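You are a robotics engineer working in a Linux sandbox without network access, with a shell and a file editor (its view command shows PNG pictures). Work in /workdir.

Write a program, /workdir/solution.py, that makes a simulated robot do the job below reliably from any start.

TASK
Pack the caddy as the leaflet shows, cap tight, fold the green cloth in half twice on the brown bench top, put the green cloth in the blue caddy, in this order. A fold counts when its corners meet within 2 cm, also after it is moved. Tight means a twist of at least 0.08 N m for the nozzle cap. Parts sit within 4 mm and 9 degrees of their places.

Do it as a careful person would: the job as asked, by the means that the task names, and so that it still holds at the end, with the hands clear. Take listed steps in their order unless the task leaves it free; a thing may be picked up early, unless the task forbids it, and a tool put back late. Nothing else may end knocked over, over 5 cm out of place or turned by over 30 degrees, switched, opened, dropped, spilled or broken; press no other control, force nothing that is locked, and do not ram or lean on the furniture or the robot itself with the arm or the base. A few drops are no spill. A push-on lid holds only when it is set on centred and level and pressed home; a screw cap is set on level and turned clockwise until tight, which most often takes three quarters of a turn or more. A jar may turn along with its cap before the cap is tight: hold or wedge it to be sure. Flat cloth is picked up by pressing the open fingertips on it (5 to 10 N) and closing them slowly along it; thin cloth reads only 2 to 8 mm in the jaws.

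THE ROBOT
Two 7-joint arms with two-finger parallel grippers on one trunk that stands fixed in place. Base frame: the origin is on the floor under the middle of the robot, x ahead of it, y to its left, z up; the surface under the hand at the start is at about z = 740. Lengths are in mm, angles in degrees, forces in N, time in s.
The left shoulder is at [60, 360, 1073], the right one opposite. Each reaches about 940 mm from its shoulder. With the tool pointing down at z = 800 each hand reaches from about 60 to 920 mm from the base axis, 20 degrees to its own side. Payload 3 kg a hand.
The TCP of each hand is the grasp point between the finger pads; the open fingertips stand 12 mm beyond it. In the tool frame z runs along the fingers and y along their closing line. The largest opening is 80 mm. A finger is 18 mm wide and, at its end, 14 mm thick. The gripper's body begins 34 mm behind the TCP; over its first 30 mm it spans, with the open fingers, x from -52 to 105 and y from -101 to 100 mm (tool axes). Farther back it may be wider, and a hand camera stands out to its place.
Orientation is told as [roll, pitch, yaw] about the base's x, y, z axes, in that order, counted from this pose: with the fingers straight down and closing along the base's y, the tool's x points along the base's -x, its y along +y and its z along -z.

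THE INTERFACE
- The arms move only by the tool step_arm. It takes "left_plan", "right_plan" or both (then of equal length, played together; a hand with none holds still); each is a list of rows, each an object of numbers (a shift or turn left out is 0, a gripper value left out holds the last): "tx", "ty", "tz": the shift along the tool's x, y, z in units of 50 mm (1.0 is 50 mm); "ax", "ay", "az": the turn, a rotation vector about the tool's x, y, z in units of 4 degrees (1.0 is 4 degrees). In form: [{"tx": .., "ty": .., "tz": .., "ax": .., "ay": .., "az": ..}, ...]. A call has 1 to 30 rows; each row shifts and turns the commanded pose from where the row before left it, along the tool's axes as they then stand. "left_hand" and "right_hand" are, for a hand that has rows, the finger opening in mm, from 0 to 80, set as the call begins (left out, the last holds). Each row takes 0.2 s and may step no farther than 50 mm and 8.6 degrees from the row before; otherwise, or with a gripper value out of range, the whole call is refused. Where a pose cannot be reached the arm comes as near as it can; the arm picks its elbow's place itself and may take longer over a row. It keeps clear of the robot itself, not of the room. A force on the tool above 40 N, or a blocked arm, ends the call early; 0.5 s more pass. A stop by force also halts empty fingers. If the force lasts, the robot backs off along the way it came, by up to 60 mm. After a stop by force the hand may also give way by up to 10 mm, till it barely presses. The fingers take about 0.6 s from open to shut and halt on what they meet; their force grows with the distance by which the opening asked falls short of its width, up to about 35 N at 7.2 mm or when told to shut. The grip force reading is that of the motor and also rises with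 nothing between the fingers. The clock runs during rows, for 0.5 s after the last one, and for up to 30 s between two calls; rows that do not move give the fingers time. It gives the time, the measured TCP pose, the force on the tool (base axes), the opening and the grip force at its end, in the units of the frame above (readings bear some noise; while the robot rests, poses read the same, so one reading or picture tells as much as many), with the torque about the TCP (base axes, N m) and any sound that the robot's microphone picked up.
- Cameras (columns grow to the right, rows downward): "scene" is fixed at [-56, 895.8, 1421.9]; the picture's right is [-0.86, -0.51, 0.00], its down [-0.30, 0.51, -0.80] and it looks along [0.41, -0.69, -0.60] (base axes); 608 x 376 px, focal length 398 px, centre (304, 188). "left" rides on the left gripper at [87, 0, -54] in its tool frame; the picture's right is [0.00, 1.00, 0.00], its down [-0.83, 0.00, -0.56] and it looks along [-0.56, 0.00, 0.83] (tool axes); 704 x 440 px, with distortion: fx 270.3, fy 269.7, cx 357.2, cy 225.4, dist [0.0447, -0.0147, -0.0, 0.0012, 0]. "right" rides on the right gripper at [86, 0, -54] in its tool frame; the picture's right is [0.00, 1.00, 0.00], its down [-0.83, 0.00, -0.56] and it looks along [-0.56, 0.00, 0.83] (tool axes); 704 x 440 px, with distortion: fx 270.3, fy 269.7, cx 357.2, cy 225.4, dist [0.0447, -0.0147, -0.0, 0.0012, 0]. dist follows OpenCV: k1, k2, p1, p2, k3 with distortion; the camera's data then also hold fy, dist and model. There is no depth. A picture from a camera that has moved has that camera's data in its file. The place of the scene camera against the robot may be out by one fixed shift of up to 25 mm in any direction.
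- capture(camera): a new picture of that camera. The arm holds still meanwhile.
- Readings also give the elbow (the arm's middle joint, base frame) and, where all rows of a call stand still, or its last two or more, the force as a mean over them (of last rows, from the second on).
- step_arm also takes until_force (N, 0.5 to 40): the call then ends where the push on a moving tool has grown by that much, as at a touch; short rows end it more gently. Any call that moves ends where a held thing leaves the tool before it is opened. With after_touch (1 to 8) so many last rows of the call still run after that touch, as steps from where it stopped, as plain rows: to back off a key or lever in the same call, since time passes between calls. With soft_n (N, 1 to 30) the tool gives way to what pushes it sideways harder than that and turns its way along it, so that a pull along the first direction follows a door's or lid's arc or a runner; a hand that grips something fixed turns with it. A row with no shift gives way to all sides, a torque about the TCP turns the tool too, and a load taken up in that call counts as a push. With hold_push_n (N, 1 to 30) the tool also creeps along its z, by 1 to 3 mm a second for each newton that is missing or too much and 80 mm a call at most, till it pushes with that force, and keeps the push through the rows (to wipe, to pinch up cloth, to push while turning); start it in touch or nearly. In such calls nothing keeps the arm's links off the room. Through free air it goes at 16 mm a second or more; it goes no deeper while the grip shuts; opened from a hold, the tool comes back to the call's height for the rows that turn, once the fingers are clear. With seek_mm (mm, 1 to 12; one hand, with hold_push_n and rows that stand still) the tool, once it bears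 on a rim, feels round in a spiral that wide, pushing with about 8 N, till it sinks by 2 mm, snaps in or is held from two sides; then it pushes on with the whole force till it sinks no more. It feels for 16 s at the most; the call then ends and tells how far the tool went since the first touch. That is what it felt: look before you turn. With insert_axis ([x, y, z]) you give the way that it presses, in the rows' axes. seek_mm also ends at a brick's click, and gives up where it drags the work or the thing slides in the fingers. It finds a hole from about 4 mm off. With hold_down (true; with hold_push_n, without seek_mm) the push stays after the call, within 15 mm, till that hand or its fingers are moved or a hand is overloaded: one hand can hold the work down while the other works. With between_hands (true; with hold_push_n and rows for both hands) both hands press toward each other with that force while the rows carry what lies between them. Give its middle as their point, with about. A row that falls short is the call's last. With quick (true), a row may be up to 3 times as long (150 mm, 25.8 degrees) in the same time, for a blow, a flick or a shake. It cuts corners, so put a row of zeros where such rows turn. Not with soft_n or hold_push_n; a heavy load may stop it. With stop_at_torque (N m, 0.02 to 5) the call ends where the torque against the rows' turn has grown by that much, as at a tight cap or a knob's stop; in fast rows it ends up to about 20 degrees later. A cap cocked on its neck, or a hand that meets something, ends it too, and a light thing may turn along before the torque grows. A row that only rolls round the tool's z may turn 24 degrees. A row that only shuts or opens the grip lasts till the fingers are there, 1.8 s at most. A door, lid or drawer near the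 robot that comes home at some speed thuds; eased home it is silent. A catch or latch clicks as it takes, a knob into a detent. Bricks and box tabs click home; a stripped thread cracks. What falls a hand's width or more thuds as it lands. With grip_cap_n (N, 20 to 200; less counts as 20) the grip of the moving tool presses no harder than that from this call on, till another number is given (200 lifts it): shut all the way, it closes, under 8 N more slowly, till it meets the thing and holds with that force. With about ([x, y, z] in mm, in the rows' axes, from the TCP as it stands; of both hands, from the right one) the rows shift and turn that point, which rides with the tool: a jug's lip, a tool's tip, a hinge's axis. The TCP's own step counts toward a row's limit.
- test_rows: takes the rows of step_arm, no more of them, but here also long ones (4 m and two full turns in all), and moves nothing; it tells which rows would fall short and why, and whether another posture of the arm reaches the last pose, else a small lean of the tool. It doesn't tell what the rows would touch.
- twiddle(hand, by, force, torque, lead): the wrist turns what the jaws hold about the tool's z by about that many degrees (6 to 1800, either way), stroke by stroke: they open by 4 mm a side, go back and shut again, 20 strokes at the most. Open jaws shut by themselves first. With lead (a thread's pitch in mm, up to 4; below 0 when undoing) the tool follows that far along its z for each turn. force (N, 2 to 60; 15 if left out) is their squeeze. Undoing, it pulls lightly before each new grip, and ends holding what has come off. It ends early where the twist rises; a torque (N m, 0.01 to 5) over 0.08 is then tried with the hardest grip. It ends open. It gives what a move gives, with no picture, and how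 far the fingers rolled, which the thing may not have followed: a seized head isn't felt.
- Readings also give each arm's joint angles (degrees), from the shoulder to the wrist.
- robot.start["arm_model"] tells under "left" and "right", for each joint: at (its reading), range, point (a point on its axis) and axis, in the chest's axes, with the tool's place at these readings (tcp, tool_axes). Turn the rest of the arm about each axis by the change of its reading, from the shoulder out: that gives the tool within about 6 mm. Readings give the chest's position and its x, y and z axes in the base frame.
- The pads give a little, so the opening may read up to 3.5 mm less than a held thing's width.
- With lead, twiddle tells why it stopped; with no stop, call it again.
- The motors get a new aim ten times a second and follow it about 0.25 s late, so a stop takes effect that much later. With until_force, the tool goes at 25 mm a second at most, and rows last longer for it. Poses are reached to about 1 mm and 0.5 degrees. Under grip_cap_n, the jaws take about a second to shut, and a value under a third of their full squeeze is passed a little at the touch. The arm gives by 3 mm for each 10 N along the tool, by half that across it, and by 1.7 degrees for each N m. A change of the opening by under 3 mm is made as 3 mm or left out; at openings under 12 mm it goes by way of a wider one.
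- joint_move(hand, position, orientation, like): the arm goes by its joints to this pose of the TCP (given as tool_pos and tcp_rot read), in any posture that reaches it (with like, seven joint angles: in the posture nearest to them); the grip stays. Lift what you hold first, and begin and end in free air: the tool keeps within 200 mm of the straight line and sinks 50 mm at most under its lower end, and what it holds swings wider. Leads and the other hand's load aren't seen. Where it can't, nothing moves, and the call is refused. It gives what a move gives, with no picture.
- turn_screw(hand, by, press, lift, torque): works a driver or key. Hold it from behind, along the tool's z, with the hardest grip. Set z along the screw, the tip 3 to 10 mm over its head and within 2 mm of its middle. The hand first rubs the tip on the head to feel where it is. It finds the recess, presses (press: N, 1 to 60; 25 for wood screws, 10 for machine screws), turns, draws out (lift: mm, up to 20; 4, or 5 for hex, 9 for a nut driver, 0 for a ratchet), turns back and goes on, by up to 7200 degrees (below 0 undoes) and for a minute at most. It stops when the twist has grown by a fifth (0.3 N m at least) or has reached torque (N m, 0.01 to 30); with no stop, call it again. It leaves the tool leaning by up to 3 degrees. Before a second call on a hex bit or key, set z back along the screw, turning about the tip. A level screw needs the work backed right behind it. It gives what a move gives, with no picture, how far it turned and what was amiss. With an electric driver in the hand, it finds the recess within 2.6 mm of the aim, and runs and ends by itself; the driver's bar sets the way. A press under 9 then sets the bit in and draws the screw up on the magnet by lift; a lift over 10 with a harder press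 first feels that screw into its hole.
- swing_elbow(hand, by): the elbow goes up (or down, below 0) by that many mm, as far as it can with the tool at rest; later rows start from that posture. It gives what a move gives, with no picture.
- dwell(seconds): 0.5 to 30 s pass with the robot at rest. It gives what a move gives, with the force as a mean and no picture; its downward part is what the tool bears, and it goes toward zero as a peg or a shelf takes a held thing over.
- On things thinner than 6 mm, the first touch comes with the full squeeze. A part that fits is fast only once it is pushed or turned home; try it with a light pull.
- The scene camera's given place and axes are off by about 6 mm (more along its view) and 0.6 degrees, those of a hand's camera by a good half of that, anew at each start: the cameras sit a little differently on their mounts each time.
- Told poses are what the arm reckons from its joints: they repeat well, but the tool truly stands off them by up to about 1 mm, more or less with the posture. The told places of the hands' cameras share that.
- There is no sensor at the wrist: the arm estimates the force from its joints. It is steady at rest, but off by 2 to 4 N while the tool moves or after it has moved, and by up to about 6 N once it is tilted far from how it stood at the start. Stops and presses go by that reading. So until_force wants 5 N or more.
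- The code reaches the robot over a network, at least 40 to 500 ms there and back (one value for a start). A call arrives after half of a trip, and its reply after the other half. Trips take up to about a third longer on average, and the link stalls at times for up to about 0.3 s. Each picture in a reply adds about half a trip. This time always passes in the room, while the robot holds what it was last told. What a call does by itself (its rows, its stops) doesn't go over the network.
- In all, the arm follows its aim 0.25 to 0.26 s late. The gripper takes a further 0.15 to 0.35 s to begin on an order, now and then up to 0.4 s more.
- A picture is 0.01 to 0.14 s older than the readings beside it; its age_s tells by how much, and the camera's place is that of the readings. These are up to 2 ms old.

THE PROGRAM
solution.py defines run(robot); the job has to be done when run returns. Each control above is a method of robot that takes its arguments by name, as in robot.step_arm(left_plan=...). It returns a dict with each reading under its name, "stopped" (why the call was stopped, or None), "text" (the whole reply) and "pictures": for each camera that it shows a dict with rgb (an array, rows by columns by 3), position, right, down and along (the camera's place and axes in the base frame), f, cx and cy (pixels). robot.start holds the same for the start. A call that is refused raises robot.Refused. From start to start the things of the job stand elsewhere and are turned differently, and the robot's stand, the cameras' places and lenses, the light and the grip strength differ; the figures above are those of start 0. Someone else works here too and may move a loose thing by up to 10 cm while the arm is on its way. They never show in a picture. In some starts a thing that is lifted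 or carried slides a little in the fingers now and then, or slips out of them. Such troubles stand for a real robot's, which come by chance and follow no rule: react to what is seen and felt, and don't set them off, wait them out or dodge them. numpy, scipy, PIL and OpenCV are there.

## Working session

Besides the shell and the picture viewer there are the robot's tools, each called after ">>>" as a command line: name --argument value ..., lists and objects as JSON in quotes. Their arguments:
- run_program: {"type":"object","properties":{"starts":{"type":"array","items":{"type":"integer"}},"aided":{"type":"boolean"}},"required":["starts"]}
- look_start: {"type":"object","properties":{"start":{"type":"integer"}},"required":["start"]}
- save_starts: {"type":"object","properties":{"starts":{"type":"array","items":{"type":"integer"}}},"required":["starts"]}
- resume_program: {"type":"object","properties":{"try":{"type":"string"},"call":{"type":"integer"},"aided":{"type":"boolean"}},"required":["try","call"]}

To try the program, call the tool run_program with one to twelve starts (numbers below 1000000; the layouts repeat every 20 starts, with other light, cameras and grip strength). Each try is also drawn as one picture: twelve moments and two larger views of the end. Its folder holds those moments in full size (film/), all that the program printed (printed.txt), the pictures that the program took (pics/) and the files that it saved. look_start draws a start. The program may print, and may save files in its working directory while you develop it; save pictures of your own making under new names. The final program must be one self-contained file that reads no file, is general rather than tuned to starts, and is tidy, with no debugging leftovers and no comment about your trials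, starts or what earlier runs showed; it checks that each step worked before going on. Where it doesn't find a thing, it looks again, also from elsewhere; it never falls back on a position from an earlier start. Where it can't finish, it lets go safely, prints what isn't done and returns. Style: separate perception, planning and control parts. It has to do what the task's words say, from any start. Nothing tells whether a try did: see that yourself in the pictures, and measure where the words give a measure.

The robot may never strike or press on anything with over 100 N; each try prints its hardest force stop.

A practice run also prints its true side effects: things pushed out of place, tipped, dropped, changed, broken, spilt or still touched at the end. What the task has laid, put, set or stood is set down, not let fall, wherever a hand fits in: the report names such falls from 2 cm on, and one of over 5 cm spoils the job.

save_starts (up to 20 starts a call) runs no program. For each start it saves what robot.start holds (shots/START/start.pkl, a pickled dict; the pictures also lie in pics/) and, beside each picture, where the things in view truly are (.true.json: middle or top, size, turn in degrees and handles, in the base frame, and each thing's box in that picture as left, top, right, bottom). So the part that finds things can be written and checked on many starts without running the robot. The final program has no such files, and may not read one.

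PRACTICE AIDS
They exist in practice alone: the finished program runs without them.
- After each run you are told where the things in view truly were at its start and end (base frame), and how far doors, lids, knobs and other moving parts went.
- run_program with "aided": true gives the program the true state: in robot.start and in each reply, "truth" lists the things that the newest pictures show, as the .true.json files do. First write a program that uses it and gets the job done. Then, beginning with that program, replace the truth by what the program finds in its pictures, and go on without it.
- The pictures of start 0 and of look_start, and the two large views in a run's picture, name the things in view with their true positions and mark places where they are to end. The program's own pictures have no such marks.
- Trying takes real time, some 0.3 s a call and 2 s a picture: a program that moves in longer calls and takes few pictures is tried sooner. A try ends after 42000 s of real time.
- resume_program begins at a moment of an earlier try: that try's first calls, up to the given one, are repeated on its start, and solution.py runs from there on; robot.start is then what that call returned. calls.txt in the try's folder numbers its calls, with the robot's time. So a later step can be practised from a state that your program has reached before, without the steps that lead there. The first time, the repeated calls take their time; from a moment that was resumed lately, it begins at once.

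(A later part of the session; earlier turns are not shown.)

```bash
cd /workdir; cat src/c_perception.py
```

```text
# ======================================================================================
# Perception
# ======================================================================================

BENCH_CHROMA = (0.21, 0.13)
COLOURS = {"red": ((0.62, 0.0), (1.7, 0.35), 0.15), "orange": ((0.49, 0.47), (0.73, 0.96), 0.08),
           "yellow": ((0.25, 0.72), (0.37, 1.8), 0.11), "wood": ((0.11, 0.17), (0.52, 0.73), 0.05),
           "white": ((-0.02, -0.02), (0.15, 0.19), 0.04), "bench": ((-0.04, -0.05), (0.4, 0.3), 0.045)}


class View:
    """A picture from a hand's camera, and the bodies (shape, pose) that block part of it."""

    def __init__(self, picture, mount, tool, opening):
        self.rgb, self.tool = picture["rgb"].astype(np.float32), tool
        self.told = Pose(picture["position"], np.array([picture[k] for k in ("right", "down", "along")]).T)
        self.pose = self.told @ mount
        self.focal = vec(picture["f"], picture.get("fy", picture["f"]))
        self.centre = vec(picture["cx"], picture["cy"]) - 0.5
        self.lens = np.array(picture.get("dist", np.zeros(5)), float)
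        self.blockers, self.maps = [(finger_shape(round(opening)), tool)], {}
        levels = np.log(cv2.GaussianBlur(self.rgb, (0, 0), 0.8) + 6)
        self.chroma = levels[..., :2] - levels[..., 1:]

    def mounted(self, mount):
        view = copy.copy(self)
        view.pose = self.told @ mount
        return view

    def among(self, bodies, fingers=True):
        view = copy.copy(self)
        view.blockers = self.blockers * fingers + list(bodies)
        return view

    def pixels(self, points, pose=None):
        local = (pose or self.pose).inverse() @ points
        depth = np.maximum(local[..., 2], 1e-3)
        x, y = (np.clip(local[..., k] / depth, -1.6, 1.6) for k in (0, 1))
        k1, k2, p1, p2, k3 = self.lens
        r = x * x + y * y
        gain = 1 + r * (k1 + r * (k2 + r * k3))
        bent = [x * gain + 2 * p1 * x * y + p2 * (r + 2 * x * x), y * gain + 2 * p2 * x * y + p1 * (r + 2 * y * y)]
        return np.stack(bent, -1) * self.focal + self.centre

    def on_level(self, pixels, z):
        """Where the sight lines of the pixels meet the height z."""
        pixels = np.asarray(pixels, float)
        plain = cv2.undistortPoints(((pixels - self.centre) / self.focal).reshape(-1, 1, 2), np.eye(3), self.lens)
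        rays = np.c_[plain[:, 0], np.ones(len(plain))] @ self.pose.R.T
        points = self.pose.p + rays * ((z - self.pose.p[2]) / np.minimum(rays[:, 2:], -1e-3))
        return points.reshape(pixels.shape[:-1] + (3,))

    def within(self, pixels, margin=3):
        return ((pixels >= margin) & (pixels <= np.array(self.rgb.shape[1::-1]) - 1 - margin)).all(-1)

    def sample(self, pixels, image=None):
        """Values of the picture, or of a map of it, at a table of pixels."""
        image = self.rgb if image is None else image
        return cv2.remap(image, pixels.astype(np.float32), None, cv2.INTER_LINEAR, borderMode=cv2.BORDER_REPLICATE)

    def tint(self, colour):
        """A map of how well the pixels agree with a colour."""
        if colour not in self.maps:
            start, end, width = map(np.float32, COLOURS[colour])
            offset, span = self.chroma - start, end - start
            offset -= np.clip(offset @ span / (span @ span), 0, 1)[..., None] * span
            self.maps[colour] = np.exp(-(offset ** 2).sum(2) / (2 * width ** 2))
        return self.maps[colour]

    def edge_map(self, radius):
        """For eight directions, maps of where a lone edge of that direction lies within the radius."""
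        if radius not in self.maps:
            levels = np.log(cv2.GaussianBlur(self.rgb, (0, 0), 0.9) + 20)
            gx, gy = (cv2.Sobel(levels, cv2.CV_32F, *order) / 8 for order in ((1, 0), (0, 1)))
            across = np.array([norm(gy * np.cos(a) - gx * np.sin(a), axis=2) for a in np.arange(8) * np.pi / 8])
            edges = np.clip(across / 0.05 - 0.4, 0, 1) * (across > 0.9 * across.max(0))
            disc = cv2.getStructuringElement(cv2.MORPH_ELLIPSE, (2 * radius + 1,) * 2)
            edges = np.array([cv2.GaussianBlur(cv2.dilate(np.float32(e), disc), (0, 0), radius) for e in edges])
            self.maps[radius] = np.float16(edges - edges.mean(0))
        return self.maps[radius]

    def shows(self, points):
        seen = self.within(self.pixels(points))
        for shape, pose in self.blockers:
            if seen.any():
                into = pose.inverse()
                seen[seen] = ~shape.hides(into @ points[seen], into @ self.pose.p, depth=-1)
        return seen


Match = namedtuple("Match", "points targets normals weights found")


def match_edges(view, shape, pose, reach):
    """For each visible edge sample of the shape, the likeliest edge in the picture within reach pixels."""
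    edges = shape.visible_edges(pose.inverse() @ view.pose.p)
    seen = view.shows(pose @ edges.points)
    points, tangents, weights = edges.points[seen], edges.tangents[seen], edges.weights[seen]
    if not len(points):
        return Match(points, np.zeros((0, 2)), np.zeros((0, 2)), weights, weights)
    spots = view.pixels(pose @ points)
    along = view.pixels(pose @ (points + tangents)) - spots
    weights = weights * np.minimum(norm(along, axis=1), 1)
    along = unit(along)
    normals = along[:, ::-1] * [1, -1]
    offsets = np.arange(-reach - 1.5, reach + 1.6, 0.5)
    lines = spots[:, None] + offsets[:, None] * normals[:, None]
    colours = np.mean([view.sample(lines + along[:, None] * k) for k in (-1.5, -0.5, 0.5, 1.5)], axis=0)
    slope = norm(colours[:, 4:] + colours[:, 3:-1] - colours[:, 1:-3] - colours[:, :-4], axis=2) / 2
    left, middle, right = slope[:, :-2], slope[:, 1:-1], slope[:, 2:]
    offsets = offsets[3:-3]
    merit = (middle >= left) * (middle > right) * middle * np.exp(-0.7 * (offsets / reach) ** 2)
    row, best = np.arange(len(points)), merit.argmax(1)
    left, middle, right = left[row, best], middle[row, best], right[row, best]
    offset = offsets[best] + np.clip(0.25 * (right - left) / np.maximum(2 * middle - left - right, 1e-3), -0.3, 0.3)
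    level = norm(colours.mean(1), axis=1)
    found = np.clip((merit[row, best] / (level * 0.05 + 3) - 0.6) / 1.4, 0, 1)
    return Match(points, spots + offset[:, None] * normals, normals, weights, found)


def misses(view, match, pose, camera=None):
    return ((view.pixels(pose @ match.points, camera) - match.targets) * match.normals).sum(1)


def fit(sights, spread, reaches, mounted=None):
    """Parameters x, of the given prior spread, for which each sight (view, shape, posed(x)) fits the picture's edges.

    With mounted(x), the camera's offset on its mount is fitted too. Also gives the share of edges found.
    """
    x, spread = np.zeros(len(spread)), np.array(spread, float)

    def residuals(x):
        return np.concatenate([misses(view, match, posed(x), mounted and view.told @ mounted(x))
                               for (view, _, posed), match in zip(sights, matches)])

    for reach in reaches:
        for view, _, _ in sights if mounted else ():
            view.pose = view.told @ mounted(x)
        matches = [match_edges(view, shape, posed(x), reach) for view, shape, posed in sights]
        weights, found = (np.concatenate([getattr(m, name) for m in matches]) for name in ("weights", "found"))
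        error = residuals(x)
        slopes = np.stack([(residuals(x + step) - error) / 0.01 for step in np.eye(len(x)) * 0.01], 1)
        step = np.zeros(len(x))
        for scale in (reach, reach / 2, reach / 3, reach / 4):
            trust = weights * found / (1 + ((error + slopes @ step) / scale) ** 2) ** 2
            step = -np.linalg.solve(slopes.T * trust @ slopes + np.diag(spread ** -2),
                                    slopes.T * trust @ error + x / spread ** 2)
        x = x + step
    hits = weights * found * np.exp(-(residuals(x) / 1.2) ** 2)
    return x, hits.sum() / (weights.sum() + 3)


def best_fit(results):
    """Of results that end in a quality, the best one."""
    return max(results, key=lambda result: result[-1], default=(None, 0))


def shifted(pose, x):
    """The pose moved by x[:3] and turned about its own place by x[3:], in base axes."""
    return Pose(pose.p + x[:3], rotation(x[3:6]) @ pose.R)


def slid(pose, x):
    """The pose moved and turned on its support."""
    return shifted(pose, vec(x[0], x[1], 0, 0, 0, x[2]))


RESTING, SLOTTED, LOOSE = (8, 8, 0.3, 0.1, 0.1, 8), (2, 2, 0.3, 0.1, 0.1, 0.2), (8, 8, 4, 4, 4, 8)
LEANING = (8, 8, 8, 12, 12, 12)


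def refine(views, shape, pose, reaches=(5, 3, 2, 2), spread=RESTING):
    """A pose fitted to the pictures, and the share of edges found."""
    x, quality = fit([(view, shape, lambda x: shifted(pose, x)) for view in views], spread, reaches)
    return shifted(pose, x), quality


def refine_grasp(view, part, grasp, earlier):
    """The grasp, amended if the picture shows that the part has slid down since the tool stood at the earlier pose."""
    def attempt(down, start):
        def held(x):
            return view.tool @ Pose(down * (start + x[0]) + x[1:4], rotation(x[4:])) @ grasp.pose.inverse()

        x, quality = fit([(view, part.shape, held)], (3 if start else 0.5, *[0.5] * 6), (7, 4, 3, 2))
        return down * (start + x[0]), quality

    downs = [unit(earlier.toward(view.tool, share).R[2] * (-1, 0, -1)) for share in (1, 0.5, 0)]
    slide, quality = best_fit(attempt(down, start) for down in downs for start in (5, 10, 15, 20))
    slid_down = norm(slide) > 4.5 and quality > max(attempt(downs[0], 0)[1] + 0.1, 0.5)
    return grasp._replace(pose=grasp.pose @ Pose(-slide)) if slid_down else grasp


def calibrate(views, caddy, bodies=(), doubt=(5, 5, 0.5, 0.02, 0.02, 2)):
    """The true seat of the views' camera on its mount, the caddy's pose, and how well they fit the pictures."""
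    def attempt(views, mount, pose, spread, reaches):
        def mounted(x):
            return mount @ Pose(x[:3], rotation(x[3:6]))

        sights = [(view.among([], fingers=False), FingerMarks(), lambda x, view=view: view.tool) for view in views]
        sights += [(view.among(bodies), CADDY, lambda x: shifted(pose, x[6:])) for view in views if pose]
        x, quality = fit(sights, spread, reaches, mounted)
        return mounted(x), pose and shifted(pose, x[6:]), quality

    mount = best_fit(attempt(views[:2], Pose(shift), None, (4, 4, 6, 0.01, 0.01, 0.01), (8, 5, 3, 2))
                     for shift in itertools.product((-6, -2, 2, 6), (-6, -2, 2, 6), (-7, 0, 7)))[0]
    return best_fit(attempt(views, mount, caddy + shift, (1.5, 1.5, 1.5, 0.4, 0.4, 0.4, *doubt), (6, 4, 3, 2, 2, 2))
                    for shift in grid((-5, 6), (-5, 6), 5) if abs(shift).max() <= doubt[0])


class Scene:
    """Where the things are, as last seen."""

    SHAPES = {"caddy": CADDY, "rack": RACK, "leaflet": LEAFLET, **{name: part.shape for name, part in PARTS.items()}}

    def __init__(self):
        self.poses = {}
        self.clutter = np.zeros((0, 3))

    def bodies(self, *without):
        return [(self.SHAPES[name], pose) for name, pose in self.poses.items() if name not in without]

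    def clouds(self, *without):
        """Points on all that stands above the bench and the caddy's floor."""
        return [pose @ shape.points[(shape is not CADDY) | (np.abs(shape.points[:, 2] - FLOOR) > 0.1)]
                for shape, pose in self.bodies(*without)] + [self.clutter]

    def buries(self, name, point):
        """Whether the point lies inside one of the other things."""
        return any(shape.distance(pose.inverse() @ point) < -2 for shape, pose in self.bodies(name))

    def seat(self, name):
        if name == "cap":
            return (self.poses["bottle"] if self.seated("bottle") else self.seat("bottle")) + UP * CAP_SEAT
        return self.poses["caddy"] @ Pose((SOCKETS[name], INSERT_Y, FLOOR))

    def seated(self, name):
        if name not in self.poses or (name == "cap" and not self.seated("bottle")):
            return False
        offsets = [self.seat(name).inverse() @ self.poses[name] @ twin for twin in PARTS[name].twins]
        return any(norm(offset.p) < 3.5 and norm(rotation_vector(offset.R)) < 8.5 for offset in offsets)

    def shift_caddy(self, pose):
        """Gives the caddy a new pose, along with the parts that sit in it."""
        shift = pose @ self.poses.setdefault("caddy", pose).inverse()
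        for name in ["caddy", *filter(self.seated, PARTS)]:
            self.poses[name] = shift @ self.poses[name]

    def slots(self, part):
        """The sockets and slots that the part may stand in."""
        slots = [self.seat(name) for name in PARTS if PARTS[name] is part]
        if part is CAP:
            slots += [slots[0] + UP * CAP_LOOSE * share for share in (0.5, 1)]
        if "rack" in self.poses:
            slots += [self.poses["rack"] @ Pose((x, 0, RACK_FLOOR)) for kind, x in RACK_SLOTS if kind is part]
        return slots

    def freedom(self, name, pose):
        """How the thing can be off from the pose."""
        if name in PARTS and any(norm(slot.p - pose.p) < 4 for slot in self.slots(PARTS[name])):
            return SLOTTED
        return RESTING if np.abs(pose.R[2]).max() > 0.998 else LEANING

    def refit(self, name, view, shift=0, reaches=(5, 3, 2, 2), spread=None):
        pose = self.poses[name] + shift
        return refine([view.among(self.bodies(name))], self.SHAPES[name], pose, reaches,
                      spread or self.freedom(name, pose))


def blobs(mask, count):
    """The pixels of the largest connected patches of a mask."""
    _, labels, stats, _ = cv2.connectedComponentsWithStats(mask.astype(np.uint8), connectivity=4)
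    order = np.argsort(-stats[1:, cv2.CC_STAT_AREA])[:count] + 1
    return [np.argwhere(labels == k)[:, ::-1] for k in order]


def find_caddy(view):
    """The caddy's pose, by its blue floor, and how well it fits the picture."""
    guesses = []
    for pixels in blobs((view.chroma.sum(2) < -0.33) & (view.chroma[..., 1] < -0.1), 3):
        outline = view.on_level(cv2.convexHull(pixels)[:, 0], BENCH + WALL_TOP)
        (x, y), size, angle = cv2.minAreaRect(outline[:, :2].astype(np.float32))
        if min(size) > 100 and max(size) < 330:
            for yaw in angle + np.arange(4) * 90:
                guess = Pose((x, y, BENCH), turn(UP, yaw)) @ Pose(-flat(COMPARTMENT))
                guesses.append(refine([view], CADDY, guess, (12, 8, 5, 3, 2), LOOSE))
    pose, quality = best_fit(guesses)
    return pose and Pose(flat(pose.p) + UP * BENCH, turn(UP, heading(pose.R[:, 0]))), quality


def balance(views, caddy):
    """Takes the colour cast out of the views, by the bench around the caddy."""
    spots = caddy @ grid((-170, 250), (-200, 200), 10)
    spots = spots[CADDY.distance(caddy.inverse() @ spots) > 15]
    samples = [view.sample(view.pixels(spots[view.among([(CADDY, caddy)]).shows(spots)])[None], view.chroma)[0]
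               for view in views]
    cast = np.float32(np.median(np.vstack(samples), axis=0) - BENCH_CHROMA)
    for view in views:
        view.chroma, view.maps = view.chroma - cast, {}


def grid(xs, ys, step):
    x, y = np.meshgrid(np.arange(*xs, step, float), np.arange(*ys, step, float))
    return np.stack([x.ravel(), y.ravel(), 0 * x.ravel()], 1)


def chunks(points, size=1500):
    return [points[first:first + size] for first in range(0, len(points), size)]


def tinted(views, colour, points):
    """How well a table of points has the colour, over the views that frame them."""
    total, count = 0, 0.5
    for view in views:
        pixels = view.pixels(points)
        inside = view.within(pixels)
        total, count = total + inside * view.sample(pixels, view.tint(colour)), count + inside
    return total / count


def coloured(views, shape, pose):
    """How well the pictures show the shape's colour where it should be seen."""
    tints = []
    for view in views:
        spots = pose @ shape.coloured_spots(pose.inverse() @ view.pose.p)
        spots = spots[view.shows(spots)]
        if len(spots):
            tints.extend(view.sample(view.pixels(spots[None]), view.tint(shape.solids[0].colour))[0])
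    return sum(tints) / (len(tints) + 3)


def outlined(views, shape, R, places, radius):
    """How well the pictures show the outline of the shape, turned by R, at each of the places."""
    points, tangents, first, second = (column @ R.T for column in shape.sparse_edges[:4])
    total, count = 0, 1
    for view in views:
        sight = unit(view.pose.p - places - points.mean(0))
        owner, edge = np.nonzero(faces_eye(sight @ first.T, sight @ second.T, (first * second).sum(1)))
        spots = places[owner] + points[edge]
        pixels = view.pixels(spots)
        along = view.pixels(spots + tangents[edge]) - pixels
        inside, weight = view.within(pixels), np.minimum(norm(along, axis=1), 1)
        column, row = (pixels * inside[:, None]).round().astype(int).T
        found = view.edge_map(radius)[(heading(along.T) / 22.5).round().astype(int) % 8, row, column]
        total = total + np.bincount(owner, found * inside * weight, len(places))
        count = count + np.bincount(owner, np.where(inside, 1, 0.3) * weight, len(places))
    return total / count


def search(views, shape, rest, spots, yaws, radius=1, most=6):
    """The likeliest poses of a shape that rests in the given way, with its coloured middle over one of the spots."""
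    colour, core = shape.solids[0].colour, rest @ shape.core
    middle = core.mean(0)
    spots = np.vstack([some[tinted(views, colour, some[None] + UP * middle[2])[0] > 0.4] for some in chunks(spots)])
    found = []
    for yaw, some in itertools.product(yaws, chunks(spots)):
        pose = Pose(R=turn(UP, yaw)) @ (rest + -flat(middle))
        colours = tinted(views, colour, some[:, None] + pose @ shape.core).mean(1)
        some, colours = some[colours > 0.4], colours[colours > 0.4]
        if len(some):
            scores = outlined(views, shape, pose.R, some + pose.p, radius) + 0.3 * colours
            found += [(scores[k], some[k], yaw, pose) for k in np.argsort(-scores)[:20]]
    chosen = []
    for _, spot, yaw, pose in sorted(found, key=lambda item: -item[0]):
        if len(chosen) < most and all(norm(spot - s) > 7 * radius or abs(wrap(yaw - y)) > 25 for s, y, _ in chosen):
            chosen.append((spot, yaw, pose + spot))
    return [pose for _, _, pose in chosen]


class Finder:
    """Searches several views of the bench for things, and enters them into the scene."""

    def __init__(self, scene, views):
        self.scene, self.views = scene, views
        balance(views, scene.poses["caddy"])

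    def spots(self, step, room):
        """Points on the bench and on the caddy's floor around which no known thing stands within the room."""
        caddy = self.scene.poses["caddy"]
        spots = grid((-190, 520), (-400, 330), step)
        spots[CADDY.distance(spots + UP * 2) < 0] += UP * FLOOR
        spots = caddy @ spots
        for shape, pose in self.scene.bodies():
            spots = spots[shape.distance(pose.inverse() @ (spots + UP * (room + 2))) > room]
        return spots

    def best(self, name, guesses, reaches=(5, 3, 2, 2), spread=None):
        shape, found = Scene.SHAPES[name], []
        views = [view.among(self.scene.bodies(name)) for view in self.views]
        for guess in guesses:
            pose, quality = refine(views, shape, guess, reaches, spread or self.scene.freedom(name, guess))
            if name not in PARTS or not self.scene.buries(name, pose @ PARTS[name].middle):
                found.append((pose, quality * min(coloured(views, shape, pose) / 0.4, 1)))
        return best_fit(found)

    def fixture(self, name):
        """Finds a large thing that stands about square to the caddy."""
        found = self.best(name, [self.scene.poses.pop(name)] if name in self.scene.poses else [])
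        if found[1] < 0.4:
            yaws = heading(self.scene.poses["caddy"].R[:, 0]) + np.arange(-21, 22, 3)
            guesses = search(self.views, Scene.SHAPES[name], Pose(), self.spots(7, 15), yaws, radius=3, most=8)
            found = best_fit([found, self.best(name, guesses, (10, 6, 4, 2, 2))])
        return self.enter(name, *found, least=0.3)

    def part(self, name):
        """Looks for a part where it was and in its slots, then on the bench, then leaning or on top of things."""
        part, poses = PARTS[name], self.scene.poses
        known = [poses.pop(name)] if name in poses else []
        taken = [pose.p for other, pose in poses.items() if other in PARTS]
        slots = [slot for slot in self.scene.slots(part) if all(norm(slot.p - place) > 10 for place in taken)]
        found = self.best(name, known + slots)
        for rest in part.rests + part.tipped:
            if found[1] < 0.65:
                guesses = search(self.views, part.shape, rest, self.spots(3, 3), part.yaws(rest, 15))
                found = best_fit([found, self.best(name, guesses)])
        for height, rest in itertools.product((4, 14, 24, 34, 44), part.rests):
            if found[1] < 0.6:
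                spots = flat(self.spots(4, -100)) + UP * (BENCH + height)
                guesses = search(self.views, part.shape, rest, spots, part.yaws(rest, 15), radius=2, most=3)
                pose, quality = self.best(name, guesses, (12, 9, 6, 4, 3, 2, 2), LEANING)
                found = best_fit([found, (pose, quality - 0.05)])
        return self.enter(name, *found, least=0.47)

    def enter(self, name, pose, quality, least):
        if quality > least:
            self.scene.poses[name] = pose
        return quality > least

    def clutter(self):
        """Points, up to the caddy's height, where something unknown may stand beside the caddy."""
        levels = np.arange(6, WALL_TOP + 1, 6)
        points = self.scene.poses["caddy"] @ (grid((-170, 450), (-480, -150), 4) + levels[:, None, None] * UP)
        bare, odd = False, 0
        for view in self.views:
            unknown = np.ones(view.rgb.shape[:2], np.uint8)
            for shape, pose in view.blockers + self.scene.bodies():
                for solid in shape.solids:
                    cv2.fillConvexPoly(unknown, cv2.convexHull(np.int32(view.pixels(pose @ solid.corners))), 0)
            pixels = view.pixels(points)
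            seen = view.within(pixels) & (view.sample(pixels, cv2.erode(unknown, np.ones((7, 7)))) > 0)
            bench = view.sample(pixels, view.tint("bench")) > 0.4
            bare, odd = bare | (seen & bench), odd + (seen & ~bench)
        return points[~bare & (odd >= 2)]
```

```bash
cd /workdir; cat src/d_planning.py src/e_control.py
```

```text
# ======================================================================================
# Planning
# ======================================================================================

HANDS = ("right", "left")
WRIST = 207.0
CRUISE = 1050.0
PARKING = {"right": (480, -280, CRUISE), "left": (480, 680, CRUISE)}
BENCH_CLUTTER = 165.0
EASY_POSTURE, EASY_RANGE = vec(0, 20, 0, 110, 0, 75, -45), vec(60, 70, 65, 70, 130, 75, 150)

Route = namedtuple("Route", "cost way joints bones by_rows")


def stacked(ways, length=30, angle=8):
    """Ways of equally many poses, cut into equally many short steps: places, axes, and the poses' steps."""
    p = np.array([[pose.p for pose in way] for way in ways])
    R = np.array([[pose.R for pose in way] for way in ways])
    places, axes, marks = [p[:, 0]], [R[:, 0]], [0]
    for k in range(1, p.shape[1]):
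        shift = p[:, k] - p[:, k - 1]
        twist = Rotation.from_matrix(R[:, k - 1].transpose(0, 2, 1) @ R[:, k]).as_rotvec()
        count = int(max(norm(shift, axis=1).max() / length, np.degrees(norm(twist, axis=1).max()) / angle)) + 1
        for share in np.arange(1, count + 1) / count:
            places.append(p[:, k - 1] + shift * share)
            axes.append(R[:, k - 1] @ Rotation.from_rotvec(twist * share).as_matrix())
        marks.append(len(places) - 1)
    return np.array(places), np.array(axes), marks


class Arm:
    """An arm's kinematics, for many postures at a time."""

    def __init__(self, start, hand):
        model = start["arm_model"][hand]
        chest = Pose(start["chest position"], np.array(start["chest axes"]).T)
        self.at = np.array(model["at"])
        self.low, self.high = np.array(model["range"]).T
        self.points, self.axes = chest @ model["point"], unit(np.array(model["axis"])) @ chest.R.T
        self.tool = chest @ Pose(model["tcp"], np.array(model["tool_axes"]).T)
        self.shoulder = self.points[1]
        self.cross = np.array([np.cross(np.eye(3), axis) for axis in self.axes])

    def chain(self, joints):
        """The tool's places and axes, and the joints' points and axes."""
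        angle = np.radians(joints - self.at).T[..., None, None]
        turns = np.eye(3) + np.sin(angle) * self.cross[:, None] + (1 - np.cos(angle)) * (self.cross @ self.cross)[:, None]
        R, shift, points, axes = np.broadcast_to(np.eye(3), turns[0].shape), 0, [], []
        for point, axis, one in zip(self.points, self.axes, turns):
            points.append(R @ point + shift)
            axes.append(R @ axis)
            R = R @ one
            shift = points[-1] - R @ point
        return R @ self.tool.p + shift, R @ self.tool.R, np.stack(points, 1), np.stack(axes, 1)

    def correction(self, joints, p, R, free, damping=1e-4):
        """The least change of the free joints toward the poses, and how far off they are."""
        place, frame, points, axes = self.chain(joints)
        twist = np.cross(frame, R, axis=1).sum(2) / 2
        past = np.einsum("nij,nij->n", frame, R) < 1
        twist[past] = unit(twist[past] + 1e-6)
        error = np.hstack([(p - place) / 500, twist])
        slopes = np.concatenate([np.cross(axes, place[:, None] - points) / 500, axes], 2) * free[..., None]
        pull = np.linalg.solve(slopes.transpose(0, 2, 1) @ slopes + damping * np.eye(6), error[..., None])
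        return np.degrees((slopes @ pull)[..., 0]), np.abs(error).max(1)

    def postures(self, p, R):
        """Various postures that reach each of the poses, and the pose that each belongs to."""
        seeds = np.array([(-0.7 * swing, 25, swing, 125, roll, 50, 0)
                          for swing in (0, -20, 20, -40, 40, -65, 65) for roll in (0, 110, -110)], float)
        owner = np.repeat(np.arange(len(p)), len(seeds))
        p, R, joints = p[owner], R[owner], np.tile(seeds, (len(p), 1))
        joints[:, 0] += heading((p - WRIST * R[..., 2] - self.shoulder).T)
        joints[:, 6] = wrap(heading(np.einsum("nij,ni->jn", self.chain(joints)[1], R[..., 0])) + 45) - 45
        free = np.tile(np.arange(7) != 2, (len(p), 1))
        for _ in range(16):
            change, error = self.correction(joints, p, R, free, 5e-4)
            change *= 30 / np.maximum(np.abs(change).max(1, keepdims=True), 30)
            joints = np.clip(joints + change, self.low, self.high)
        good = error < 2e-3
        keep = np.unique(np.c_[owner, (joints / 8).round()][good], axis=0, return_index=True)[1]
        return joints[good][keep], owner[good][keep]

    def bones(self, joints):
        """Points along the arm's middle line, from its foot to the hand."""
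        place, frame, points, _ = self.chain(joints)
        knots = [points[:, 0] - UP * 300, points[:, 0], points[:, 3], points[:, 4]]
        line = [a + (b - a) * share for a, b in zip(knots, knots[1:]) for share in (0, 0.25, 0.5, 0.75)]
        return np.stack(line + [points[:, 4], place - frame[..., 2] * WRIST, place - frame[..., 2] * 140], 1)

    def follow(self, joints, places, axes):
        """How the joints go when rows lead the tool through the poses, and how awkward that is."""
        path, stuck, lost = [], 0, False
        for p, R in zip(places, axes):
            free = np.ones(joints.shape, bool)
            for k in range(4):
                if k < 3 or not free.all():
                    change, error = self.correction(joints, p, R, free)
                    free &= (joints + change > self.low) & (joints + change < self.high)
                    joints = np.clip(joints + change, self.low, self.high)
            camera = np.abs(p + R @ vec(100, 0, -68)) - np.abs(self.shoulder)
            lost = lost | (error > 6e-3) | (norm(camera[:, :2], axis=1) < 116)
            stuck = stuck + ~free.all(1)
            path.append(joints)
        path = np.array(path)
        margin = np.minimum(np.minimum(path - self.low, self.high - path).min((0, 2)), 25)
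        speed = np.abs(np.diff(path, axis=0, prepend=path[:1])).max((0, 2))
        elbow = self.chain(path[::3].reshape(-1, 7))[2][:, 3, 2].reshape(-1, len(joints)).min(0)
        twisted = np.maximum(np.abs(path - EASY_POSTURE) - EASY_RANGE, 0).sum(2).max(0)
        cost = (twisted / 4 + 2 * stuck + 2 * np.maximum(12 - margin, 0) + 0.2 * (25 - margin) + 0.7 * np.maximum(speed - 15, 0)
                + np.maximum(1200 - elbow, 0) / 15 + np.maximum(50 - path[..., 3].min(0), 0) / 2)
        return path, np.where(lost, np.inf, cost)

    def routes(self, ways, now, tool, by_rows_only=False):
        """For each way, the postures to go it in, best first; entered by rows from the present one, or by joints."""
        if not ways:
            return []
        places, axes, marks = stacked(ways)
        lead = stacked([[tool, way[0]] for way in ways])
        path, entry = self.follow(np.tile(now, (len(ways), 1)), *lead[:2])
        either_way = [np.trace(tool.R.T @ way[0].R) < -0.97 for way in ways]
        joints, owner, entry = path[-1], np.arange(len(ways)), np.where(either_way, np.inf, entry / 4)
        if not by_rows_only:
            others, owners = self.postures(places[0], axes[0])
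            joints, owner = np.vstack([joints, others]), np.concatenate([owner, owners])
            entry = np.concatenate([entry, 2 + np.abs(others[:, 2]) / 30 + np.abs(others - now).max(1) / 100])
        path, cost = self.follow(joints, places[:, owner], axes[:, owner])
        cost, found = cost + entry, [[] for _ in ways]
        for k in np.argsort(cost)[:np.isfinite(cost).sum()]:
            if len(found[owner[k]]) < 8:
                bones = self.bones(path[marks, k])
                found[owner[k]].append(Route(cost[k], ways[owner[k]], joints[k], bones, k < len(ways)))
        return found

    def strain(self, pose):
        """A quick guess at how awkward a pose is for the arm."""
        reach = pose.back(WRIST).p - self.shoulder
        return max(380 - norm(reach), norm(reach) - 720, 0) / 10


class Obstacles:
    """Points on everything that the hand and arm must keep off."""

    def __init__(self, clouds, caddy):
        self.points, self.into_caddy = np.vstack(clouds), caddy.inverse()
        self.tree = cKDTree(self.points)

    def gap(self, shape, pose, floor=True):
        """The room between a shape and the obstacles, counted up to 20 mm; a level top may be all but touched."""
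        gap, into = 20.0, pose.inverse()
        for solid in shape.solids:
            corners = pose @ solid.corners
            low, high = corners.min(0) - gap, corners.max(0) + gap
            near = self.points[self.points[:, 2] > low[2] + (gap - 0.7) * (solid.colour == "pad")]
            gap = solid.distance(into @ near[((near > low) & (near < high)).all(1)]).min(initial=gap)
            if floor:
                x, y, z = (self.into_caddy @ corners).T
                height = (z - FLOOR * ((np.abs(x) < 125) & (np.abs(y) < 142))).min()
                gap = min(gap, height + 7 if height > 0.3 else -1)
            if gap < 0:
                break
        return gap

    def least_gap(self, shape, poses):
        """The least room over the poses, leaving the bench aside."""
        gap = 20.0
        for pose in poses:
            if gap >= 0 and self.tree.query(pose @ shape.points, distance_upper_bound=40)[0].min() < 40:
                gap = min(gap, self.gap(shape, pose, floor=False))
        return gap

    def arm_gap(self, bones):
        points = bones[:, 8:14].reshape(-1, 3)
        return min(self.tree.query(points)[0].min(), points[:, 2].min() - BENCH) - 65


def crowding(gap):
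    return np.inf if gap < 2 else max(11 - gap, 0) ** 2 / 8


Stance = namedtuple("Stance", "cost frame tool opening")
Transfer = namedtuple("Transfer", "cost grasp pick place route")

STAND_OFF = 70
DEAD_END = 120


def by_cost(options):
    return sorted(options, key=lambda option: option.cost)


def hub(pose):
    """Free air from which to begin a way."""
    wrist = pose.back(WRIST).p
    return pose.at_height(CRUISE) + X * (np.clip(wrist[0], 450, 580) - wrist[0])


def aloft(tool, load=None):
    """The tool raised till it, and the points of its load, clear all that stands on the bench."""
    points = hand_shape(80).corners if load is None else np.vstack([hand_shape(80).corners, load])
    return tool + UP * max(BENCH + BENCH_CLUTTER - (tool @ points)[:, 2].min(), 0)


def way_in(tool):
    return [aloft(tool.back(STAND_OFF)), tool.back(STAND_OFF), tool]


def way_out(tool):
    return [tool.back(45), aloft(tool.back(45)), hub(tool.back(45))]


def load_of(part, grasp):
    return grasp.pose.inverse() @ part.shape.corners


def makeshift_grasps(part, rest):
    """Any grasps, from above, in which the pads meet the resting part on opposite sides."""
    points, found = rest @ part.shape.points, []
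    top = points[:, 2].max()
    heights = {max(top - depth, BENCH + 13.5) for depth in (15, 8, -3, -6)}
    for yaw, tilt, side, z in itertools.product(range(0, 360, 10), (0, 15, -15, 30, -30), (0, 4, -4), heights):
        tool = Pose(rest @ part.heart, tool_axes(yaw, tilt)).at_height(z) @ Pose(X * side)
        x, y, depth = (tool.inverse() @ points).T
        pad, core = (np.abs(x) < 9) & (depth < 12), (np.abs(x) < 7) & (depth < 10.5)
        if core.sum() < 10 or np.ptp(y[pad]) > min(np.ptp(y[core]) + 1.2, 66):
            continue
        low, high = y[core].min(), y[core].max()
        first, second = (np.c_[x, depth][core & (np.abs(y - end) < 0.8)] for end in (low, high))
        if norm(first[:, None] - second, axis=2).min() < 0.35 * (high - low):
            cost = 3 + abs(side) / 2 + max(z + 15 - top, 0) / 4
            found.append(Grasp(rest.inverse() @ tool @ Pose(Y * (low + high) / 2), high - low, cost, True))
    return found


class PartPlanner:
    """Finds how one arm can take a part from one place to another."""

    def __init__(self, arm, joints, tool, obstacles, part, failed=()):
        self.arm, self.joints, self.tool, self.obstacles, self.part = arm, joints, tool, obstacles, part
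        self.failed = failed

    def stance(self, frame, grasp, slacks):
        """The hand at a grasp of the part in this frame, opened by the best of the slacks; None without room."""
        tool = frame @ grasp.pose
        if abs(tool.R[2, 1]) > (0.4 if grasp.makeshift else 0.1) or tool.R[2, 2] > 0.1 or self.arm.strain(tool) > 20:
            return None
        best, lean = None, np.degrees(np.arccos(min(-tool.R[2, 2], 1)))
        shunned = sum(len(tool.steps_to(pose, 25, 25)) == 1 for pose in self.failed)
        for k, slack in enumerate(slacks):
            opening, gap = round(grasp.width + slack), 20
            for pose in (tool, tool.back(22), tool.back(45), tool + UP * 28):
                gap = min(gap, self.obstacles.gap(hand_shape(opening), pose)) if gap >= 2 else gap
            cost = self.arm.strain(tool) + lean / 12 + crowding(gap) + 3 * k + 12 * shunned
            if cost < (best.cost if best else np.inf):
                best = Stance(cost, frame, tool, opening)
            if gap > 7:
                break
        return best

    def stances(self, frame, twins, grasps, slacks):
        """By grasp, the stances in which the hand has room."""
        found = {grasp: [stance for twin in twins if (stance := self.stance(frame @ twin, grasp, slacks))]
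                 for grasp in grasps}
        return {grasp: stances for grasp, stances in found.items() if stances}

    def picks(self, rest, grasps=None):
        return self.stances(rest, self.part.twins, self.part.grasps if grasps is None else grasps, (18, 8))

    def places(self, goal, grasps=None):
        return self.stances(goal, self.part.twins, self.part.grasps if grasps is None else grasps, (9,))

    def makeshift_picks(self, rest):
        picks = self.stances(rest, [Pose()], makeshift_grasps(self.part, rest), (14, 7))
        return dict(sorted(picks.items(), key=lambda item: item[0].cost + item[1][0].cost)[:12])

    @staticmethod
    def pairs(picks, places):
        found = []
        for grasp in places:
            for pick, place in itertools.product(picks.get(grasp, ()), places[grasp]):
                swing = norm(rotation_vector(pick.tool.R.T @ place.tool.R))
                found.append(Transfer(grasp.cost + pick.cost + place.cost + swing / 60, grasp, pick, place, None))
        return by_cost(found)

    def way(self, transfer):
        pick, place, load = transfer.pick.tool, transfer.place.tool, load_of(self.part, transfer.grasp)
        before = way_in(pick)
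        return [hub(before[0])] + before + [aloft(pick, load), aloft(place, load), place] + way_out(place)

    def routed(self, transfers, batch=40, batches=5):
        """Those of the transfers that the arm can do, best first."""
        found = []
        for first in range(0, min(len(transfers), batch * batches), batch):
            some = transfers[first:first + batch]
            for transfer, routes in zip(some, self.arm.routes([self.way(t) for t in some], self.joints, self.tool)):
                route = next((route for route in routes if self.obstacles.arm_gap(route.bones) > 0), None)
                if route:
                    found.append(transfer._replace(cost=transfer.cost + route.cost, route=route))
            if found and min(transfer.cost for transfer in found) < some[-1].cost + 10:
                break
        return by_cost(found)

    def rests_at(self, spot):
        """The ways in which the part can lie at a spot with room all round."""
        stops = [Pose(spot, turn(UP, yaw)) @ rest for rest in self.part.rests for yaw in self.part.yaws(rest, 30)]
        return [stop for stop in stops if self.obstacles.gap(self.part.shape, stop + UP * 4) > 7]

    def direct(self, rest, goal):
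        picks = self.picks(rest)
        return self.routed(self.pairs(picks, self.places(goal, picks)))

    def aside(self, rest, spots, goal):
        """Transfers to a free spot from where the part is best taken anew for its goal; their costs count both."""
        picks, places = self.picks(rest), self.places(goal)
        cramped = min((stance.cost for stances in picks.values() for stance in stances), default=np.inf) > 7
        makeshifts = self.makeshift_picks(rest) if cramped else {}
        options, found = [], []
        for spot in spots:
            for stop in self.rests_at(spot):
                firsts = self.pairs(picks, self.places(stop, picks))[:4]
                twin = max(self.part.twins, key=lambda twin: (stop @ twin).R[2] @ rest.R[2])
                if (stop @ twin).R[2] @ rest.R[2] > 0.7:
                    firsts += self.pairs(makeshifts, self.stances(stop, [twin], makeshifts, (9,)))[:2]
                if firsts:
                    onward = self.pairs(self.picks(stop, places), places)
                    options.append((by_cost(firsts)[0].cost + (onward[0].cost if onward else DEAD_END), firsts, onward))
            if sum(guess < 35 for guess, _, _ in options) > 8:
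                break
        for guess, firsts, onward in sorted(options, key=lambda option: option[0])[:30]:
            if len(found) > 3 and found[0].cost < guess + 8:
                break
            firsts = self.routed(firsts)
            onward = self.routed(onward, batches=1) if firsts else []
            extra = onward[0].cost if onward else DEAD_END
            found = by_cost(found + [first._replace(cost=first.cost + extra) for first in firsts])
        return found


def viewpoint(arm, eye, yaw, target):
    """The tool pose that puts the hand's camera as near to the eye as is comfortable, with the target in sight."""
    eye = np.array(eye, float)
    for _ in range(4):
        slant = np.degrees(np.arctan2((target - eye) @ direction(yaw), eye[2] - target[2]))
        tool = Pose(eye, tool_axes(yaw, np.clip(slant - 25, -34, 25))) @ Pose(-CAMERA)
        reach = flat(tool.back(WRIST).p - arm.shoulder)
        shift = unit(reach) * (np.clip(norm(reach), 350, 660) - norm(reach))
        eye += shift
    return tool + shift

# ======================================================================================
# Control
# ======================================================================================


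class Trouble(Exception):
    """A step went wrong; it may be tried again."""


class Slipped(Trouble):
    """The held thing has left the fingers."""


class OutOfReach(Trouble):
    """The arm came only near to a pose."""


class Body:
    """The robot's arms and cameras, driven by poses."""

    def __init__(self, robot):
        self.robot, self.reading = robot, robot.start
        self.arms = {hand: Arm(robot.start, hand) for hand in HANDS}
        self.mounts = {hand: Pose() for hand in HANDS}
        self.aim = {hand: self.pose(hand) for hand in HANDS}

    def pose(self, hand):
        angles = Rotation.from_euler("xyz", self.reading[hand + "_tcp_rot"], degrees=True)
        return Pose(self.reading[hand + "_tool_pos"], angles.as_matrix() @ TOOL_DOWN)

    def joints(self, hand):
        return np.array(self.reading[hand + "_joint angles"], float)

    def opening(self, hand):
        return self.reading[hand + "_grip_width"]

    def look(self, hand):
        picture = self.robot.capture(camera=hand)["pictures"][hand]
        return View(picture, self.mounts[hand], self.pose(hand), self.opening(hand))

    def call(self, control, hands, **arguments):
        """Uses a control that leaves the hands wherever it ends."""
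        try:
            self.reading = getattr(self.robot, control)(**arguments)
        except self.robot.Refused as refusal:
            raise Trouble(f"{control} was refused: {refusal}")
        self.aim.update({hand: self.pose(hand) for hand in hands})

    def rows(self, ways, length, angle):
        """Equally many rows for each hand, through the poses of its way."""
        here, rows = {hand: self.aim[hand] for hand in ways}, {hand: [] for hand in ways}
        for poses in zip(*ways.values()):
            count = max(len(here[hand].steps_to(pose, length, angle)) for hand, pose in zip(ways, poses))
            for hand, pose in zip(ways, poses):
                stops = [here[hand].toward(pose, k / count) for k in range(count + 1)]
                for step in (a.inverse() @ b for a, b in zip(stops, stops[1:])):
                    numbers = [*step.p / 50, *rotation_vector(step.R) / 4]
                    rows[hand].append(dict(zip(("tx", "ty", "tz", "ax", "ay", "az"), map(float, numbers))))
                here[hand] = pose
        return rows

    def move(self, ways, length=45, angle=8, opening=None, rest=0, **options):
        """Leads the hands through their ways together. True if that ended early at the touch asked for."""
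        rows = {hand: plan + [{}] * rest for hand, plan in self.rows(ways, length, angle).items()}
        if opening is not None:
            options.update({hand + "_hand": float(opening) for hand in ways})
        for first in range(0, len(next(iter(rows.values()))), 30):
            self.call("step_arm", ways, **{hand + "_plan": rows[hand][first:first + 30] for hand in ways}, **options)
            stopped = self.reading["stopped"]
            if stopped and "left the tool" in stopped:
                raise Slipped("the held thing left the fingers")
            if stopped and "until_force" in options and ("as was asked" in stopped or "its limit" in stopped):
                return True
            if stopped:
                raise Trouble(stopped)
            if "out of reach" in self.reading["text"]:
                raise OutOfReach("a pose was out of reach")
        for hand, way in ways.items():
            if "hold_push_n" not in options and norm(self.aim[hand].p - way[-1].p) < 8:
                self.aim[hand] = way[-1]
        return False

    def go(self, hand, *poses, **options):
        return self.move({hand: poses}, **options)

    def exactly(self, hand, pose):
        """The aim under which the hand, which stands a little off its aim, comes to the pose."""
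        now, aim = self.pose(hand), self.aim[hand]
        return Pose(pose.p + aim.p - now.p, aim.R @ now.R.T @ pose.R)

    def settle(self, hands):
        """Takes the places of hands that rest in free air as their aims, from which long ways have let them drift."""
        self.aim.update({hand: Pose(self.pose(hand).p, self.aim[hand].R) for hand in hands})

    def grip(self, hands, opening, rest=2, **options):
        """Sets the fingers. A jolt as they meet a thing stops the call, so it is given once more."""
        try:
            self.move({hand: [self.aim[hand]] for hand in hands}, opening=opening, rest=rest, **options)
        except Trouble:
            self.move({hand: [self.aim[hand]] for hand in hands}, opening=opening, rest=rest, **options)

    def withdraw(self, hand, *poses):
        """Goes through the poses into free air, as far as the arm can."""
        for pose in poses:
            with contextlib.suppress(OutOfReach):
                self.go(hand, pose, length=30)

    def enter(self, hand, route):
        """Takes the hand from free air to the first pose of a route, in the route's posture."""
        first = route.way[0]
        if route.by_rows:
            try:
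                self.go(hand, first)
            except OutOfReach:
                if norm(self.aim[hand].p - first.p) > 30:
                    raise
            return
        self.withdraw(hand, hub(self.aim[hand]))
        angles = Rotation.from_matrix(first.R @ TOOL_DOWN).as_euler("xyz", degrees=True)
        self.call("joint_move", [hand], hand=hand, position=first.p.tolist(), orientation=angles.tolist(),
                  like=route.joints.tolist())

    def enter_any(self, hand, routes):
        """Enters the first of the routes that the robot takes, and gives its index."""
        for k, route in enumerate(routes[:6]):
            try:
                self.enter(hand, route if k == 0 else route._replace(by_rows=False))
                return k
            except Trouble:
                continue
        raise Trouble("the arm found no way there")

    def reach(self, hand, pose):
        """From free air to another pose in free air."""
        arm, state = self.arms[hand], (self.joints(hand), self.aim[hand])
        routes = arm.routes([[pose]], *state, by_rows_only=True)[0]
        if not routes or routes[0].cost > 3:
            routes = arm.routes([[hub(pose), pose]], *state)[0]
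        if len(routes[self.enter_any(hand, routes)].way) > 1:
            self.go(hand, pose)

    def look_from(self, hand, eye, yaw, target):
        self.reach(hand, viewpoint(self.arms[hand], eye, yaw, target))
        return self.look(hand)

    def park(self, hand):
        pose = Pose(PARKING[hand], tool_axes(0))
        if len(self.aim[hand].steps_to(pose, 20, 10)) > 1:
            self.reach(hand, pose)
```

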